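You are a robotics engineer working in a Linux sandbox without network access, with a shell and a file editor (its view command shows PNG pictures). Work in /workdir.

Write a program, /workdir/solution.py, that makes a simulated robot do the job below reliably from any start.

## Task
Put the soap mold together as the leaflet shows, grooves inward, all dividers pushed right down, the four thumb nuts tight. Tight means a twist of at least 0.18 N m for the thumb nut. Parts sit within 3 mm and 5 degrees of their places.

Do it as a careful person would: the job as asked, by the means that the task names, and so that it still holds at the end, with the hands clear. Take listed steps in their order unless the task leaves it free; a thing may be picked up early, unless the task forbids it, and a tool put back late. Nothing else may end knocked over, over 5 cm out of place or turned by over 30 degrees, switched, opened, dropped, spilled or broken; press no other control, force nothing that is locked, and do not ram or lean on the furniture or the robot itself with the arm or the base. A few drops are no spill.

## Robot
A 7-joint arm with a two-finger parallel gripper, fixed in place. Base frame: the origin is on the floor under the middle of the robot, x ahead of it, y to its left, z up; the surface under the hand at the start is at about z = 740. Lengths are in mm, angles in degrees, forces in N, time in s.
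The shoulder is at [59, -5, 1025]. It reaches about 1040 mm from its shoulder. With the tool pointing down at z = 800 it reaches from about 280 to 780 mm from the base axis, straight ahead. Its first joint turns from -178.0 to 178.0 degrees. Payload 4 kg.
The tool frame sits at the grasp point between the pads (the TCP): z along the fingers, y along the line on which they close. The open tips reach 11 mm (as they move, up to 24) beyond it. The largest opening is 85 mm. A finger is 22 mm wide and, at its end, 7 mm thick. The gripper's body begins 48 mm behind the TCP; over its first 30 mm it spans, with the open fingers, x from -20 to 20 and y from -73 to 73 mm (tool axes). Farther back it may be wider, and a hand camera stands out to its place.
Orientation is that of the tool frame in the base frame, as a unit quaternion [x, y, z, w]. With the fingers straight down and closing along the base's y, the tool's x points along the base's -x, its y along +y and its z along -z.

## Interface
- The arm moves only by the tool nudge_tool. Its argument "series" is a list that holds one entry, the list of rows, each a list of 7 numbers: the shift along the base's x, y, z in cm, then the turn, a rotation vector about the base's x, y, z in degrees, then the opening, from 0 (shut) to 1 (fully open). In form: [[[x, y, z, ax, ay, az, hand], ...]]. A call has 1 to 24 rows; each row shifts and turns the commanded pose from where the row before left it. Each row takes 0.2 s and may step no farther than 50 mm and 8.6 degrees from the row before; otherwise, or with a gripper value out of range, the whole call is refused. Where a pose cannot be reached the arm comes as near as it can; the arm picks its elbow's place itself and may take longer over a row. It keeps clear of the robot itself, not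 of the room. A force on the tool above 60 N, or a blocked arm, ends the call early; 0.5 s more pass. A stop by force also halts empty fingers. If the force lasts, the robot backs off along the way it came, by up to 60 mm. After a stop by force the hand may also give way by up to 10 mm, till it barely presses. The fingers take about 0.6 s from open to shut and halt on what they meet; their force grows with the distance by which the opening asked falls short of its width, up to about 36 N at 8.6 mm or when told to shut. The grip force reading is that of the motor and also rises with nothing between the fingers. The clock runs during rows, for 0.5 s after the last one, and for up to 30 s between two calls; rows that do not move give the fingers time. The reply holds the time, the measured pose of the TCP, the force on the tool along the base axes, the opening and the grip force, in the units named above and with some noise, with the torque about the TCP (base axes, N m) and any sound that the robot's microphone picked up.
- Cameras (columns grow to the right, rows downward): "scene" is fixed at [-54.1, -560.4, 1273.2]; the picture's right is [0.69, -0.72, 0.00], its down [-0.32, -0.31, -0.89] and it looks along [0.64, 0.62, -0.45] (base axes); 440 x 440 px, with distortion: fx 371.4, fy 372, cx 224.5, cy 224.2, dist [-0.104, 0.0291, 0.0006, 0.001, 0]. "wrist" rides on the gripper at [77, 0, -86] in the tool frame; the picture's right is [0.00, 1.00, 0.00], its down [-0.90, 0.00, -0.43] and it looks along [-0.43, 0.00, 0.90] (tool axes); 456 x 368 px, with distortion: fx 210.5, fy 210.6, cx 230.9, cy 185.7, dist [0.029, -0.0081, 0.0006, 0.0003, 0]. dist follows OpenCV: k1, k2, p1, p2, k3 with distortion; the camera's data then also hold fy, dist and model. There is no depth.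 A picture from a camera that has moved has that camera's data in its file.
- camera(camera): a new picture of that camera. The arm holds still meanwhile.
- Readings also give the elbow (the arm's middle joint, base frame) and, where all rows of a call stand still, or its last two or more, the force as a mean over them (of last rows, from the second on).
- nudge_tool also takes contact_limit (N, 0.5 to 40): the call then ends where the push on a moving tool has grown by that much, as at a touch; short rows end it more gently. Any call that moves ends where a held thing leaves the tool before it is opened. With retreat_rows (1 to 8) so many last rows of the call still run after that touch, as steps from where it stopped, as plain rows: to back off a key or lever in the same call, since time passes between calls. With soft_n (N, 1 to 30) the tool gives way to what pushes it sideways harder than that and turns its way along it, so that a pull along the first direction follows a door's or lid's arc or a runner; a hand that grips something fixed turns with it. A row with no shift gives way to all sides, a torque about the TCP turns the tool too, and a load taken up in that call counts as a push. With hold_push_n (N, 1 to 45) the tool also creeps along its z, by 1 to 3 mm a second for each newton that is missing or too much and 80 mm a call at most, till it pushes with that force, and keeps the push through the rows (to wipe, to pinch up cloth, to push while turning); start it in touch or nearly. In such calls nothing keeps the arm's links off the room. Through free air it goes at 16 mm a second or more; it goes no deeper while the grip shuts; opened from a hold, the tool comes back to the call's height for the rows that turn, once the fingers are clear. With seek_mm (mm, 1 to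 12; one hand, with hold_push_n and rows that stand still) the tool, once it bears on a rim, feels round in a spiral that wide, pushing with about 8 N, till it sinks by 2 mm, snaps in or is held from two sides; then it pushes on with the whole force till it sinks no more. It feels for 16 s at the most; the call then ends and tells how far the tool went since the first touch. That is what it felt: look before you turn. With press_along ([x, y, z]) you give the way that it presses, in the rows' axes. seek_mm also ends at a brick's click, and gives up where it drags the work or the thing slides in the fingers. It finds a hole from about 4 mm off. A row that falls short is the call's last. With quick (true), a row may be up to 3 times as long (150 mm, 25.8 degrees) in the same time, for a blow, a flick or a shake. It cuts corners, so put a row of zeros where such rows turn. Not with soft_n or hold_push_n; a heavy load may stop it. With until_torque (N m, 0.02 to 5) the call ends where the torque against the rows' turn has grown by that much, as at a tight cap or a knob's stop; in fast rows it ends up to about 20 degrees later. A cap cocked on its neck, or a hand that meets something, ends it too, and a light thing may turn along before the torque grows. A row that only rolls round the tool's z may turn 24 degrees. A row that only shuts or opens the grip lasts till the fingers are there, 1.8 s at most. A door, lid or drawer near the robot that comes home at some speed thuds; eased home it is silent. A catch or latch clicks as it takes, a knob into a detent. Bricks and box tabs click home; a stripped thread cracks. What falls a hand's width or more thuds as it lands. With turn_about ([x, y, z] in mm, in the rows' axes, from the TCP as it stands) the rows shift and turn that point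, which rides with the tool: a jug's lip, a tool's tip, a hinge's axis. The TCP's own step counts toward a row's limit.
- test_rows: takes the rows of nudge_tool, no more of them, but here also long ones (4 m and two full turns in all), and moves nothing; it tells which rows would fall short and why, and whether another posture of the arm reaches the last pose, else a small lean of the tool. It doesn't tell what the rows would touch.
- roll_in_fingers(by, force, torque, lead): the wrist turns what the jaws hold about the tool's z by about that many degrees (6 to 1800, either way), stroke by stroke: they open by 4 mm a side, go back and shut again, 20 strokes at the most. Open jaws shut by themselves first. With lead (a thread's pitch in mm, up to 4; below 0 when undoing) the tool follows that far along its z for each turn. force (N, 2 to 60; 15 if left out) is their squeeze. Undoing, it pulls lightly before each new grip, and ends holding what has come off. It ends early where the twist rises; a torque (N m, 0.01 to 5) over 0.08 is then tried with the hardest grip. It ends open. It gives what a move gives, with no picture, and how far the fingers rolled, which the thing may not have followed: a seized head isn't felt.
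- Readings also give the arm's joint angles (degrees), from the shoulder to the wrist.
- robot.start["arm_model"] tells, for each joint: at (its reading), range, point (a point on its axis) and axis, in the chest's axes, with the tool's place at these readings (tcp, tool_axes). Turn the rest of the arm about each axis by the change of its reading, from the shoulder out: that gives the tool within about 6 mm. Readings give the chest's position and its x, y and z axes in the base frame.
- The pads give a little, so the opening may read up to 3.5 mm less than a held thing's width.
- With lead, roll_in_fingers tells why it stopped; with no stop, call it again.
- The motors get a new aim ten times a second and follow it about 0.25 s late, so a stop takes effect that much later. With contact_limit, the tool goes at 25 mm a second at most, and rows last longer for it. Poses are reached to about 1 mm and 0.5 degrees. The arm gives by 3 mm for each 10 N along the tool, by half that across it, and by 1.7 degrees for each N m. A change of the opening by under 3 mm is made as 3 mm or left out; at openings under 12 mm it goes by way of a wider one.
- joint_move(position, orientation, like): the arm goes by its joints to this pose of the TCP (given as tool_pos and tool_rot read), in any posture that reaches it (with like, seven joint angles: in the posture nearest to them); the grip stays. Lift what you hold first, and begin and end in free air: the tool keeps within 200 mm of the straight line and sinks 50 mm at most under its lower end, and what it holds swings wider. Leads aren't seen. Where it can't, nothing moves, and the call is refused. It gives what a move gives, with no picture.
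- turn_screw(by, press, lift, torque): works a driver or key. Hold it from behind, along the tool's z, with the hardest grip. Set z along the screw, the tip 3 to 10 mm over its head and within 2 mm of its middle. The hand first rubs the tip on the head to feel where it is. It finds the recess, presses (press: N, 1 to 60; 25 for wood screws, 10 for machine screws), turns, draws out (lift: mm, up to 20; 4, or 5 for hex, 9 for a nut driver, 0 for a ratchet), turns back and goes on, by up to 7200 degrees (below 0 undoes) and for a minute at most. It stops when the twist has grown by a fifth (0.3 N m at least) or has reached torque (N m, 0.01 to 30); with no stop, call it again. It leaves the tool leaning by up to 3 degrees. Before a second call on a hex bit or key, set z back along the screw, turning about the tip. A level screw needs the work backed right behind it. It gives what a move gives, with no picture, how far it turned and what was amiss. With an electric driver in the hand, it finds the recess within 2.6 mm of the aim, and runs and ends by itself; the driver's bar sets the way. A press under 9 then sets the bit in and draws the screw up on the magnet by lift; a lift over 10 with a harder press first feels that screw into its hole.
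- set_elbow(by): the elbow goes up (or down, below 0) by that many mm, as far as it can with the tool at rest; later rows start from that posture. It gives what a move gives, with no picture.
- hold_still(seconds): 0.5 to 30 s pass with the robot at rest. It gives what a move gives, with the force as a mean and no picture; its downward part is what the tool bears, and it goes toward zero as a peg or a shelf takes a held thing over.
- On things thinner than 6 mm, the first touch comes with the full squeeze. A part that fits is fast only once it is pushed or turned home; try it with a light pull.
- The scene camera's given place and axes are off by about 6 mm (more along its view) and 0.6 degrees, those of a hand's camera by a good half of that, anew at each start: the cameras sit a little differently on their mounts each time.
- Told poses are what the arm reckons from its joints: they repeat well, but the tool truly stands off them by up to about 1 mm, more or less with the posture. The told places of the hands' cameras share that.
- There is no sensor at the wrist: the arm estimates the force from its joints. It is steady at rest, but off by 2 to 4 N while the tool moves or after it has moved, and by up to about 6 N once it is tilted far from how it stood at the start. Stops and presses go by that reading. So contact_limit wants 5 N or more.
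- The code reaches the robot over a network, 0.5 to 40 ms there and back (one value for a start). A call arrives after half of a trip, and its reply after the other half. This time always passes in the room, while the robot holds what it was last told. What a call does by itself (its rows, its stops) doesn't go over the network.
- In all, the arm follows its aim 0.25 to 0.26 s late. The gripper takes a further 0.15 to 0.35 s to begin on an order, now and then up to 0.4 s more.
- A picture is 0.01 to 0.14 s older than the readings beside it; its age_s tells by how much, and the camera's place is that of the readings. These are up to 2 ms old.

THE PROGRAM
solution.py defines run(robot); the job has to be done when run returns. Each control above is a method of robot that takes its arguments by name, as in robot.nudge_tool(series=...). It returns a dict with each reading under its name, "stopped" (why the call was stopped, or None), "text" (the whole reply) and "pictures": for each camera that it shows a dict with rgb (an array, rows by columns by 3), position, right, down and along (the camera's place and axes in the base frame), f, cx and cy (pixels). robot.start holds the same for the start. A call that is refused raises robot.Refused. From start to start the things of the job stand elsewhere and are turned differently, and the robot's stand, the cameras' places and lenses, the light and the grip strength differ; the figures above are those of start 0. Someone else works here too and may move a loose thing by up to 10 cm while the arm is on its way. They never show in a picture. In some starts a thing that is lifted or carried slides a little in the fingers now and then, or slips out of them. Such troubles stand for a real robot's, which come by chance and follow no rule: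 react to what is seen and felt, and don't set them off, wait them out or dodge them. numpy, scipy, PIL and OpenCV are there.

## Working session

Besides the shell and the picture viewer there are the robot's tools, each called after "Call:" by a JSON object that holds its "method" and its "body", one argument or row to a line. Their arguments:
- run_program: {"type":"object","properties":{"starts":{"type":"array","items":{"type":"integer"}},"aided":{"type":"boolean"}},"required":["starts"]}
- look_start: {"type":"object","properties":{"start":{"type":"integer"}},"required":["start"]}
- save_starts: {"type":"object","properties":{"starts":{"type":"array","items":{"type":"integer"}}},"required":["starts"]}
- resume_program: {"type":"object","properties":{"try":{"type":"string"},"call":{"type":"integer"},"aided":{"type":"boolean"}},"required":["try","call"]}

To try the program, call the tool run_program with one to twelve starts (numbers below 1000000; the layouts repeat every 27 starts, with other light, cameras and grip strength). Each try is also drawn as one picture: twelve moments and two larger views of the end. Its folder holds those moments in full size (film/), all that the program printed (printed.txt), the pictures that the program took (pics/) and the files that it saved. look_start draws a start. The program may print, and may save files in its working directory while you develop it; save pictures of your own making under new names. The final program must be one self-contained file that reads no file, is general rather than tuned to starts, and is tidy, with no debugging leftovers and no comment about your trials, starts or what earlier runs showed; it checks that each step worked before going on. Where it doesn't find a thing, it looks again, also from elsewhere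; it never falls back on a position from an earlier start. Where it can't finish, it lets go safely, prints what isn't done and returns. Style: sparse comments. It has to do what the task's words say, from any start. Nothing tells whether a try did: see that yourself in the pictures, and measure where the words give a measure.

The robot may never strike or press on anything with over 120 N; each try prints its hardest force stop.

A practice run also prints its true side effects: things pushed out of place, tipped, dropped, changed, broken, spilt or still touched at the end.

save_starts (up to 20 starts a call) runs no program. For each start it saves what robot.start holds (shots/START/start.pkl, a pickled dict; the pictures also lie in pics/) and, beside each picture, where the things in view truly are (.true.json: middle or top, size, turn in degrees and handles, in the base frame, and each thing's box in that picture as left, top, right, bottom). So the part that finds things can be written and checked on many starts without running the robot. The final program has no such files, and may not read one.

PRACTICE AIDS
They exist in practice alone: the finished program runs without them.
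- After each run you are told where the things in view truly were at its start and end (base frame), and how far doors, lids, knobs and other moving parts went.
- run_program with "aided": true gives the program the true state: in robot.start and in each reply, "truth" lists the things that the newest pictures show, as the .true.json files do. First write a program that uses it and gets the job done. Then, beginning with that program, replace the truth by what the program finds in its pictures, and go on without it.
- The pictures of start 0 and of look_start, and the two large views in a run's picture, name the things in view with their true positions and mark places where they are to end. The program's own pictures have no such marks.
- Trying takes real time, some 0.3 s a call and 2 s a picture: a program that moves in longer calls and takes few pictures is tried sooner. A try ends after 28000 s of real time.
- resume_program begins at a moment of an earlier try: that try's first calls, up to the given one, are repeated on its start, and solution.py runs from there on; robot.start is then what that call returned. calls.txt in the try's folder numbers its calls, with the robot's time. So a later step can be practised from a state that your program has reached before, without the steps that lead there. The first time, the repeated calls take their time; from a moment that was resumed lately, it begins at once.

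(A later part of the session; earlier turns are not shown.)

View /workdir/runs/031_start35/film.png

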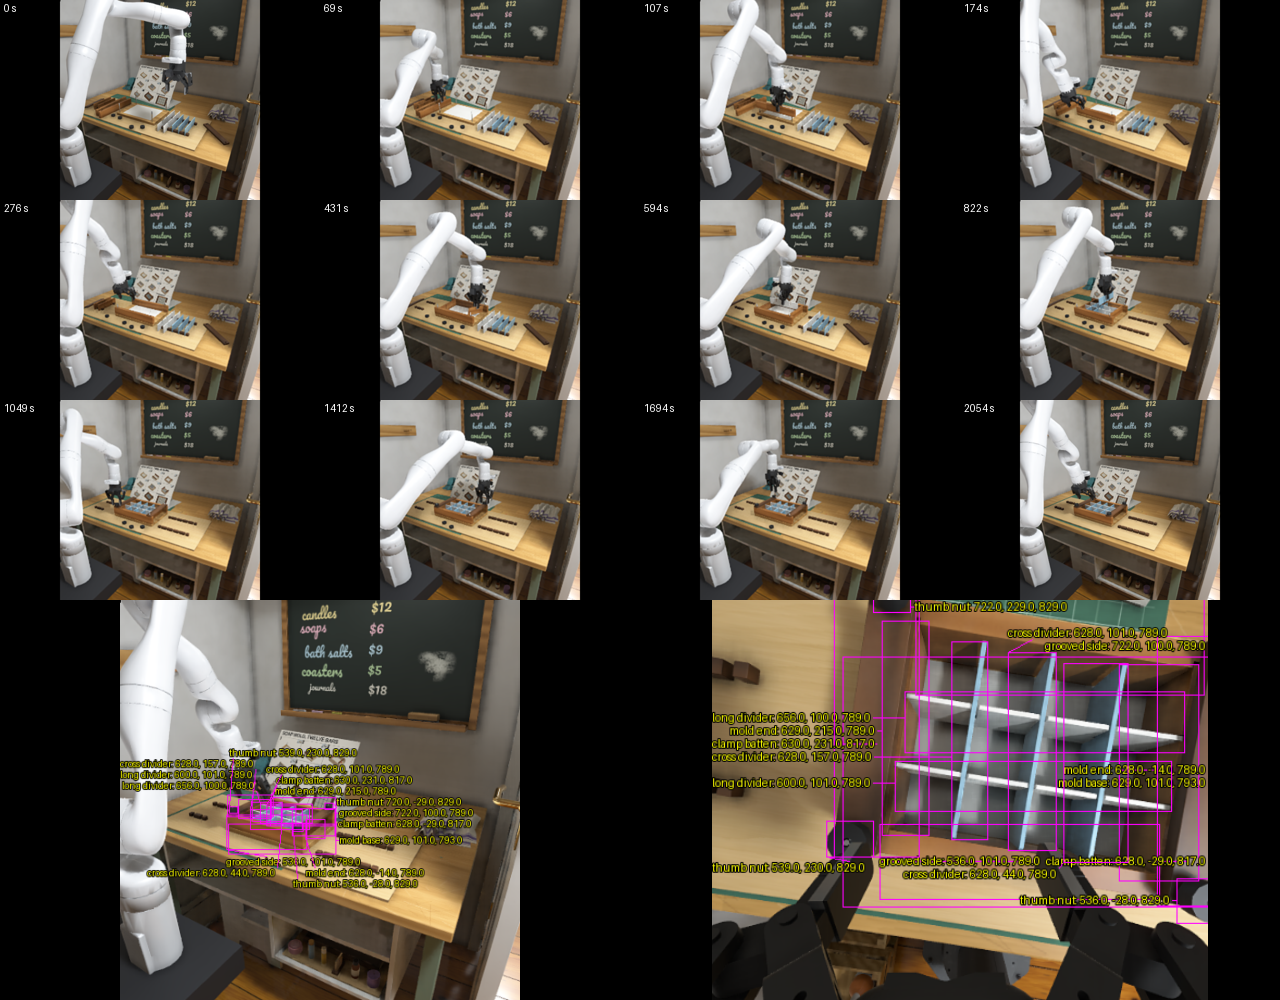

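```bash
cd /workdir; ls; wc -l src/*
```

```text
__pycache__
dev
pics
runs
shots
solution.py
src
src_013
src_014
src_017
src_019
src_020
src_021
src_023
src_024
src_031
start0
v
    70 src/00_head.py
   147 src/10_shapes.py
   194 src/20_vision.py
   306 src/30_search.py
   155 src/40_arm.py
   128 src/45_grasp.py
  1066 src/50_job.py
  2066 total
```

```bash
cd /workdir; cat src/00_head.py src/10_shapes.py src/40_arm.py src/45_grasp.py
```

```text
"""Assembles the soap mold: sides, ends, long dividers, cross dividers, battens, thumb nuts.

Parts are found with the wrist camera by fitting their edge models. Lengths are in mm, angles in
degrees, poses are 4 x 4 matrices in the base frame.
"""
from collections import Counter, namedtuple
from contextlib import suppress
from itertools import islice, product

import cv2
import numpy as np
from scipy.ndimage import gaussian_filter1d
from scipy.spatial.transform import Rotation

X, Y, Z = np.eye(3)


def turn(vector):
    return Rotation.from_rotvec(np.asarray(vector, float), degrees=True).as_matrix()


def rotvec(R):
    return Rotation.from_matrix(R[:3, :3]).as_rotvec(degrees=True)


def pose(p=(0, 0, 0), R=np.eye(3)):
    T = np.eye(4)
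    T[:3, :3], T[:3, 3] = R, p
    return T


def flat(x, y, z, yaw=0.0):
    return pose((x, y, z), turn(Z * yaw))


def inv(T):
    return pose(-T[:3, :3].T @ T[:3, 3], T[:3, :3].T)


def apply(T, points):
    return np.asarray(points, float) @ T[:3, :3].T + T[:3, 3]


def shifted(T, by):
    return pose(T[:3, 3] + by, T[:3, :3])


def heading(v):
    return float(np.degrees(np.arctan2(v[1], v[0])))


def yaw_of(T):
    return heading(T[:3, 0])


def tilt_of(T):
    return float(np.degrees(np.arccos(np.clip(T[2, 2], -1, 1))))


def wrap(angle):
    return (angle + 180) % 360 - 180


def norm(v):
    return float(np.linalg.norm(v))


def unit(v):
    return v / np.maximum(np.linalg.norm(v, axis=-1, keepdims=True), 1e-9)


# ---------------------------------------------------------------- shapes
# A part's origin is the middle of its underside; x runs along it and its grooves face +y.

TABLE_Z, BOARD_Z = 740.0, 749.0
BASE_H, WALL_H, BATTEN_H, NUT_H, RAIL_H = 18.0, 45.0, 10.0, 15.0, 14.0
STUD_X, STUD_Y, STUD_TOP = 129.5, 92.0, 88.0
STUD_STEPS = np.array([STUD_TOP, 69.0])
END_X, LONG_Y, CROSS_X = 115.3, 28.0, 56.0
HOLE_R, NUT_R, COLLAR_R, COLLAR_H = 4.0, 13.7, 7.8, 4.2
LINER = (220.4, 164.4)
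STUDS = [(sx * STUD_X, sy * STUD_Y) for sx in (-1, 1) for sy in (-1, 1)]


class Shape:
    """Points on a part's edges with their directions, and boxes that stand for its bulk."""

    def __init__(self, name, length, width, height):
        self.name, self.length, self.width, self.height = name, length, width, height
        self.points, self.tangents = np.zeros((0, 3)), np.zeros((0, 3))
        self.boxes, self.barrels = np.zeros((0, 2, 3)), []

    def add(self, points, tangents):
        self.points = np.vstack([self.points, points])
        self.tangents = np.vstack([self.tangents, tangents])

    def line(self, a, b):
        a, b = np.array(a, float), np.array(b, float)
        size = norm(b - a)
        count = max(2, int(size / 2 if size < 12 else 3 + size / 5))
        margin = min(1.5, 0.35 * size) / size
        self.add(a + np.linspace(margin, 1 - margin, count)[:, None] * (b - a),
                 np.tile((b - a) / size, (count, 1)))

    def loop(self, corners, z):
        for a, b in zip(corners, corners[1:] + corners[:1]):
            self.line((*a, z), (*b, z))

    def circle(self, x, y, z, radius, count):
        a = np.arange(count) * 2 * np.pi / count
        self.add(np.c_[x + radius * np.cos(a), y + radius * np.sin(a), 0 * a + z],
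                 np.c_[-np.sin(a), np.cos(a), 0 * a])

    def prism(self, corners, height):
        self.loop(corners, height)
        self.loop(corners, 0.0)
        for c in corners:
            self.line((*c, 0), (*c, height))

    def box(self, x0, x1, y0, y1, z0, z1):
        self.boxes = np.r_[self.boxes, [[[x0, y0, z0], [x1, y1, z1]]]]


def rectangle(length, width):
    x, y = length / 2, width / 2
    return [(-x, -y), (x, -y), (x, y), (-x, y)]


def spans(length, gaps, gap):
    cuts = [-length / 2] + [g + s * gap / 2 for g in gaps for s in (-1, 1)] + [length / 2]
    return list(zip(cuts[::2], cuts[1::2]))


def grooved_board(name, length, width, at, groove, depth, holes=()):
    s, y = Shape(name, length, width, WALL_H), width / 2
    corners = rectangle(length, width)[:3]
    for g in (at, -at):
        corners += [(g + groove / 2, y), (g + groove / 2, y - depth),
                    (g - groove / 2, y - depth), (g - groove / 2, y)]
    s.prism(corners + [(-length / 2, y)], WALL_H)
    s.box(-length / 2, length / 2, -y, y - depth, 0, WALL_H)
    for a, b in spans(length, (-at, at), groove):
        s.box(a, b, -y, y, 0, WALL_H)
    for x in holes:
        s.circle(x, 0, WALL_H, HOLE_R, 16)
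    return s


def divider(name, length, slots, upward, slot=4.6, width=4.0):
    s, y, half = Shape(name, length, width, WALL_H), width / 2, WALL_H / 2
    cut, whole = (WALL_H, 0.0) if upward else (0.0, WALL_H)
    s.loop(rectangle(length, width), whole)
    s.box(-length / 2, length / 2, -y, y, min(whole, half), max(whole, half))
    for a, b in spans(length, slots, slot):
        corners = [(a, -y), (b, -y), (b, y), (a, y)]
        s.loop(corners, cut)
        s.box(a, b, -y, y, 0, WALL_H)
        for c in corners:
            s.line((*c, cut), (*c, whole if abs(c[0]) == length / 2 else half))
    return s


def slab(name, length, width, height):
    s = Shape(name, length, width, height)
    s.prism(rectangle(length, width), height)
    s.box(-length / 2, length / 2, -width / 2, width / 2, 0, height)
    return s


def batten_shape():
    s = slab('batten', 204.0, 34.0, BATTEN_H)
    for x in (-STUD_Y, STUD_Y):
        s.circle(x, 0, BATTEN_H, HOLE_R, 16)
    return s


def base_shape():
    s = slab('base', 300.0, 204.0, BASE_H)
    s.loop(rectangle(*LINER), BASE_H + 0.2)
    s.barrels = [(x, y, 3.0, STUD_TOP - 24, STUD_TOP - 3) for x, y in STUDS]
    return s


def nut_shape(hole=3.0):
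    s = Shape('nut', 2 * NUT_R, 2 * NUT_R, NUT_H)
    for z, radius in ((0, hole), (0, COLLAR_R), (COLLAR_H, COLLAR_R), (COLLAR_H, NUT_R), (NUT_H, NUT_R), (NUT_H, hole)):
        s.circle(0, 0, z, radius, 6 + int(2 * radius))
    s.barrels = [(0, 0, NUT_R, COLLAR_H + 1.5, NUT_H - 1.5)]
    for a in np.radians([15, 30, 45, 60, 75]):
        for radius, z0, z1 in ((COLLAR_R, 0, COLLAR_H + 0.2), (NUT_R, COLLAR_H, NUT_H)):
            s.box(-radius * np.cos(a), radius * np.cos(a), -radius * np.sin(a), radius * np.sin(a), z0, z1)
    return s


def blocks(name, boxes):
    s = Shape(name, 0, 0, 0)
    for x0, x1, y0, y1, z0, z1 in boxes:
        s.box(x0, x1, y0, y1, z0, z1)
        s.loop([(x0, y0), (x1, y0), (x1, y1), (x0, y1)], z1)
    return s


# in the frame of the board's top, whose y points away from the robot
BOARD = blocks('board', [(-440, 440, -170, 170, TABLE_Z - BOARD_Z, 0)])
RACKS = blocks('racks', [(x0, x1, s * y - 8, s * y + 8, 0, RAIL_H)
                         for x0, x1, y in ((180, 372, 68), (-375, -290, 60)) for s in (-1, 1)])
RACK_SLOTS = {'end': (-355, -310), 'long divider': (200, 238), 'cross divider': (276, 314, 352)}
TABLE_AREA = (-560, -222, 600, 195)
POSTS = blocks('studs', [(x - 3, x + 3, y - 3, y + 3, 0, STUD_TOP) for x, y in STUDS])
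BASE = base_shape()
SIDE = grooved_board('side', 300.0, 20.0, END_X, 11.2, 5.0, (-STUD_X, STUD_X))
END = grooved_board('end', 173.0, 10.0, LONG_Y, 5.0, 3.5)
LONG = divider('long divider', 226.0, (-CROSS_X, 0, CROSS_X), True)
CROSS = divider('cross divider', 162.0, (-LONG_Y, LONG_Y), False)
BATTEN = batten_shape()
NUT = nut_shape()


# ---------------------------------------------------------------- arm

DOWN = np.diag([1.0, -1.0, -1.0])
SHOULDER = np.array([60.0, 0.0, 1025.0])
UPPER_ARM, FOREARM, WRIST_TO_TCP = 420.8, 314.3, 309.5
FULL_OPENING, WRIST_BEND = 85.0, 112.0
ROW_UNITS = np.array([10, 10, 10, 1, 1, 1])
OUT_OF_REACH = 'the arm fell short'


class Trouble(Exception):
    """A step did not work."""


class Dropped(Trouble):
    """A part has left the fingers."""


def aim(p, side=0.0, lean=0.0):
    """A hand pose pointing down with its camera toward heading `side`, leaning toward the camera."""
    return pose(p, turn(Z * side) @ turn(-Y * lean) @ DOWN)


def wrist_of(T):
    return T[:3, 3] - WRIST_TO_TCP * T[:3, 2] - SHOULDER


def lean_and_roll(T):
    """The hand's lean as a rotation vector, and its roll measured from the arm's own heading."""
    axis = np.cross(-Z, T[:3, 2])
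    lean = unit(axis) * np.degrees(np.arctan2(norm(axis), -T[2, 2]))
    return lean, wrap(heading(turn(-lean) @ T[:3, 0]) - heading(wrist_of(T)))


def elbow_angles(w):
    """The upper arm's angle from upright and the elbow's bend for this place of the wrist."""
    d = min(norm(w), UPPER_ARM + FOREARM - 1)
    bend = 180 - np.degrees(np.arccos((UPPER_ARM ** 2 + FOREARM ** 2 - d * d) / (2 * UPPER_ARM * FOREARM)))
    lift = np.degrees(np.arccos((UPPER_ARM ** 2 + d * d - FOREARM ** 2) / (2 * UPPER_ARM * d)))
    return 90 - np.degrees(np.arcsin(w[2] / norm(w))) - lift, bend


def reachable(T, stretch=726.0):
    w = wrist_of(T)
    if not (255 < norm(w) < stretch and norm(w[:2]) > 150):
        return False
    slope = np.radians(sum(elbow_angles(w)))
    forearm = np.r_[np.sin(slope) * unit(w[:2]), np.cos(slope)]
    return forearm @ T[:3, 2] > np.cos(np.radians(WRIST_BEND)) and abs(lean_and_roll(T)[1]) < 160 - 50 * abs(T[2, 1])


def elbow_up(T):
    """Joint angles near those that reach T with the elbow on top."""
    w = wrist_of(T)
    (upper, bend), (lean, roll) = elbow_angles(w), lean_and_roll(T)
    return [float(a) for a in (heading(w), upper, 0, bend, 0, 180 - upper - bend - norm(lean), roll)]


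def difference(A, B):
    return np.r_[B[:3, 3] - A[:3, 3], rotvec(B[:3, :3] @ A[:3, :3].T)]


def between(A, B, step, angle=8.0):
    """Poses from A to B, easing in and out; the wrist never rolls through its stop."""
    (lean_a, roll_a), (lean_b, roll_b) = lean_and_roll(A), lean_and_roll(B)
    side_a, side_b = roll_a + heading(wrist_of(A)), roll_b + heading(wrist_of(B))
    size = max(norm(B[:3, 3] - A[:3, 3]) / step, (norm(lean_b - lean_a) + abs(side_b - side_a)) / angle)
    count = max(1, int(np.ceil(size)))
    paces = np.r_[0.5, np.ones(count - 1), 0.5] if count > 1 else np.ones(1)
    return [pose(A[:3, 3] + s * (B[:3, 3] - A[:3, 3]),
                 turn(lean_a + s * (lean_b - lean_a)) @ turn(Z * (side_a + s * (side_b - side_a))) @ DOWN)
            for s in np.cumsum(paces) / paces.sum()]


class Arm:
    def __init__(self, robot):
        self.robot, self.reading = robot, robot.start
        self.asked = FULL_OPENING
        self.aimed = self.T
        picture = robot.start['pictures']['wrist']
        u, _, vt = np.linalg.svd(np.array([picture[k] for k in ('right', 'down', 'along')], float).T)
        self.mount = inv(self.T) @ pose(picture['position'], u @ vt)

    @property
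    def T(self):
        return pose(self.reading['tool_pos'], Rotation.from_quat(self.reading['tool_rot']).as_matrix())

    @property
    def opening(self):
        return self.reading['grip_width']

    @property
    def force(self):
        return np.array(self.reading['contact_force'])

    def call(self, control, **arguments):
        try:
            self.reading = control(**arguments)
        except self.robot.Refused as refusal:
            raise Trouble(f'a move was refused ({refusal})') from refusal

    def look(self):
        return View(self.robot.camera(camera='wrist')['pictures']['wrist'], self.T, self.opening, self.mount)

    def follow(self, path, **options):
        """Runs through these poses, one a row; tells why the arm was stopped, if it was."""
        for i in range(0, len(path), 24):
            rows, end = [], self.aimed
            for T in path[i:i + 24]:
                row = np.round(difference(end, T) / ROW_UNITS, 2)
                end = pose(end[:3, 3] + 10 * row[:3], turn(row[3:]) @ end[:3, :3])
                rows.append([float(v) for v in (*row, self.asked / FULL_OPENING)])
            self.call(self.robot.nudge_tool, series=[rows], **options)
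            stop = self.reading['stopped'] or ('out of reach' in self.reading['text'] and OUT_OF_REACH)
            self.aimed = self.T if stop else end
            if stop:
                if 'left the tool' in stop:
                    raise Dropped('a part slipped out of the fingers')
                return stop
        return None

    def move(self, *goals, step=45.0, **options):
        path = [self.aimed]
        for goal in goals:
            path += between(path[-1], goal, step)
        return self.follow(path[1:], **options)

    def slide(self, by, step=45.0, **options):
        return self.move(shifted(self.aimed, by), step=step, **options)

    def grip(self, opening):
        self.asked = float(np.clip(opening, 0, FULL_OPENING))
        self.follow([self.aimed])

    def spin(self, by):
        """Turns the hand on the spot, to the left as seen from above."""
        start = self.aimed
        return self.follow([start @ flat(0, 0, 0, -a) for a in np.linspace(0, by, int(abs(by) / 8) + 2)[1:]])

    def roll(self, by, torque):
        """Screws what is between the fingers and unwinds the wrist; gives the angle rolled and why it stopped."""
        self.call(self.robot.roll_in_fingers, by=by, force=15, torque=torque, lead=float(np.sign(by)))
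        self.aimed, self.asked = self.T, self.opening
        rolled, stop, wrist = (self.reading[key] for key in ('fingers rolled', 'stopped', 'joint angles'))
        log('  roll', by, rolled, stop, self.T[:3, 3], lean_and_roll(self.T)[1], wrist)  #DBG
        self.spin(np.clip(wrist[6], -100, 100) - wrist[6])
        return rolled, stop

    def unfold(self, T):
        """Goes to T by the joints, into the posture with the elbow on top."""
        self.call(self.robot.joint_move, position=[float(v) for v in T[:3, 3]], like=elbow_up(T),
                  orientation=[float(v) for v in Rotation.from_matrix(T[:3, :3]).as_quat()])
        self.aimed = self.T if self.reading['stopped'] else T



# ---------------------------------------------------------------- grasps and viewpoints

FINGER_HALF_WIDTH = 11.0
# half width and thickness of a finger from this far behind its tip
FINGER_STEPS = ((FINGER_HALF_WIDTH, 7.5, 0), (8, 13, 5), (8, 19, 16), (8, 25, 28), (20, 32, 40))
TRAVEL_Z = 915.0
NUT_LEANS, SKEWS = (0, 15, 30, 45, 55, -15, -28), (0, 15, -15, 28, -28, 40, -40)
# the hand's pose in a part's frame before and after the pads have squared the part, and the opening that it needs
Grasp = namedtuple('Grasp', 'hand squared opening cost')


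def hand_bulk(opening):
    s, y, tip = Shape('hand', 0, 0, 0), opening / 2, tip_length(opening) - 1
    for side, (half, thick, back) in product((-1, 1), FINGER_STEPS):
        s.box(-half, half, *sorted((side * y, side * (y + thick))), -80, tip - back)
    s.box(-20, 20, -55, 55, -80, -44)
    s.box(-46, 46, -46, 46, -200, -78)
    s.box(46, 98, -30, 30, -125, -70)
    return s


def clearance(hand, opening, parts):
    """How near the hand comes to the table and these parts."""
    bulk = Part(hand_bulk(opening), hand)
    corners = apply(hand, [(b[i, 0], b[j, 1], b[1, 2]) for b in bulk.shape.boxes for i in (0, 1) for j in (0, 1)])
    near = [p for p in parts if gap(hand[:3, 3], p) < 130]
    return min([corners[:, 2].min() - TABLE_Z] + [gap(corners, p).min() for p in near]
               + [gap(apply(p.T, p.shape.points), bulk).min() for p in near])


def grasp(shape, offset, side, lean, depth, skew=0.0):
    """The hand's pose in the part's frame, with the lowest fingertip corner `depth` under its top."""
    a, tip = np.radians(lean), tip_length(shape.width) - 1
    z = shape.height - depth + tip * np.cos(a) + FINGER_HALF_WIDTH * abs(np.sin(a))
    back = np.tan(a) * (z - shape.height + depth / 2)
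    return flat(0, 0, 0, side) @ flat(offset, 0, 0, skew) @ aim((-back, 0, z), 0, lean)


def top_grasps(shape, skews=(0,)):
    """Grasps of a standing part; fingers that come askew turn it as they shut."""
    offsets = {SIDE: (35, 0, -35), BATTEN: (0, -30, 30, -55, 55)}.get(shape, (0,))
    depths = (8.5, 7, 5.5, 4) if shape is BATTEN else (32, 26, 20)
    leans = (0, 10, 20, -10) if shape is CROSS else (0, 10, 20, 30, 40, 50, -10, -20)
    for side, lean, offset, depth, skew in product((0, 180), leans, offsets, depths, skews):
        cost = abs(lean) * (1 if lean > 0 else 2) + 0.3 * abs(offset - offsets[0]) + 40 * (1 - depth / depths[0]) + abs(skew)
        a = np.radians(abs(skew))
        yield Grasp(grasp(shape, offset, side, lean, depth, skew), grasp(shape, offset, side, lean, depth),
                    (shape.width + 2 * FINGER_HALF_WIDTH * np.sin(a)) / np.cos(a), cost)


def face_grasps(part):
    """Grasps of a leaning or fallen part by its faces; fingers that come canted turn its top as they shut."""
    shape, cants = part.shape, (0, 12, 24) if fallen(part) else (0, 12, 24, 34, -12, -24)
    for side, lean, offset, depth, cant in product((0, 180), (0, 25, -25), (0, 20, -20, 35, -35, 50, -50), (24, 15), cants):
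        G = grasp(shape, offset, side, lean, depth)
        pivot = Z * (0 if fallen(part) else shape.height - depth / 2)
        yield Grasp(pose(pivot, turn(-X * cant * np.copysign(1, part.T[2, 1]))) @ pose(-pivot) @ G, G,
                    shape.width + (2 * shape.height if fallen(part) else depth) * np.sin(np.radians(abs(cant))),
                    0.6 * abs(lean) + 0.3 * abs(offset) + 2 * (24 - depth) + abs(cant))


def edge_grasps(part):
    """Grasps of a lying part from above, by its long edges."""
    shape, size = part.shape, (0, part.shape.width, part.shape.height)
    up = unit(part.T[2, :3] * [0, 1, 1])
    if abs(up[2]) > 0.55:
        return
    frame = pose(Z * shape.height / 2, np.c_[X, np.cross(up, X), up])
    span, height = np.abs(frame[:3, 1:3].T) @ size
    far = 70 if shape is SIDE else shape.length / 2 - 20
    for side, lean, offset in product((0, 180), (0, 15, 30, -15), np.linspace(-far, far, 7)):
        G = frame @ flat(0, 0, -height / 2) @ grasp(Shape(shape.name, shape.length, span, height), offset, side, lean, height - 3)
        yield Grasp(G, G, span, 2 * abs(lean) + 0.2 * abs(offset))


def laid_flat(part):
    """The part's pose on a level place, with the face up that is up now and its top toward -y."""
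    shape = part.shape
    return pose(Z * shape.width / 2, turn(X * 90)) @ flat(0, 0, -shape.height / 2, 180 * (part.T[2, 1] < 0))


def span_of(shape, G):
    """A part's size between the pads."""
    return float(np.abs(G[:3, 1]) @ (shape.length, shape.width, shape.height))


def way_out(part, hand):
    """The way in which open fingers come off a part."""
    out = unit(np.cross(part.T[:3, 0], hand[:3, 1]))
    return Z if part.shape is NUT else -np.sign(out @ hand[:3, 2]) * out


def nut_grasp(nut, way, lean, depth):
    """The hand around a nut's head, with the lowest fingertip corner `depth` under the head's middle."""
    a, sign = np.radians(abs(lean)) + 1e-6, np.copysign(1, lean)
    ahead = sign * (min(5 / np.tan(a), 2 * FINGER_HALF_WIDTH * np.cos(a)) - 5 * np.tan(a)) / 2
    corner = apply(nut.T, Z * (COLLAR_H + NUT_H) / 2) - turn(Z * way) @ (ahead, 0, depth)
    return aim(corner, way, lean) @ flat(sign * FINGER_HALF_WIDTH, 0, 1 - tip_length(NUT.width))


def unrest(grip, lean):
    """How far from upright a held nut comes to lie if let go with this lean; on its rim is halfway."""
    tilt = tilt_of(aim((0, 0, 0), 0, lean) @ grip)
    return (tilt if tilt < 58 else 100 + 4 * abs(tilt - 92)) + 0.2 * abs(lean)


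def raised(T, z):
    """T lifted to z, and drawn toward the robot as far as the arm's reach demands."""
    T = shifted(T, Z * max(0.0, z - T[2, 3]))
    while norm(wrist_of(T)) > 724:
        T = shifted(T, -5 * unit(wrist_of(T) * [1, 1, 0]))
    return T


def vantage(point, eye_z, mount, leans=(25, 35, 15, 45, 5, 55, -5)):
    """A hand pose from which the camera, at height eye_z, sees the point clear of the fingers."""
    side = 0.6 * heading(point)
    for lean in leans:
        eye = np.r_[point[:2], eye_z] - (eye_z - point[2]) * np.tan(np.radians(lean - 14)) * (turn(Z * side) @ X)
        T = aim((0, 0, 0), side, lean)
        T = shifted(T, eye - T[:3, :3] @ mount[:3, 3])
        if reachable(T):
            return T
    if norm(point[:2]) > 500:
        return raised(aim(np.r_[point[:2], eye_z - 110], side, max(leans)), 0)
    return aim(np.r_[360 * unit(point[:2]), eye_z - 90], side)
```

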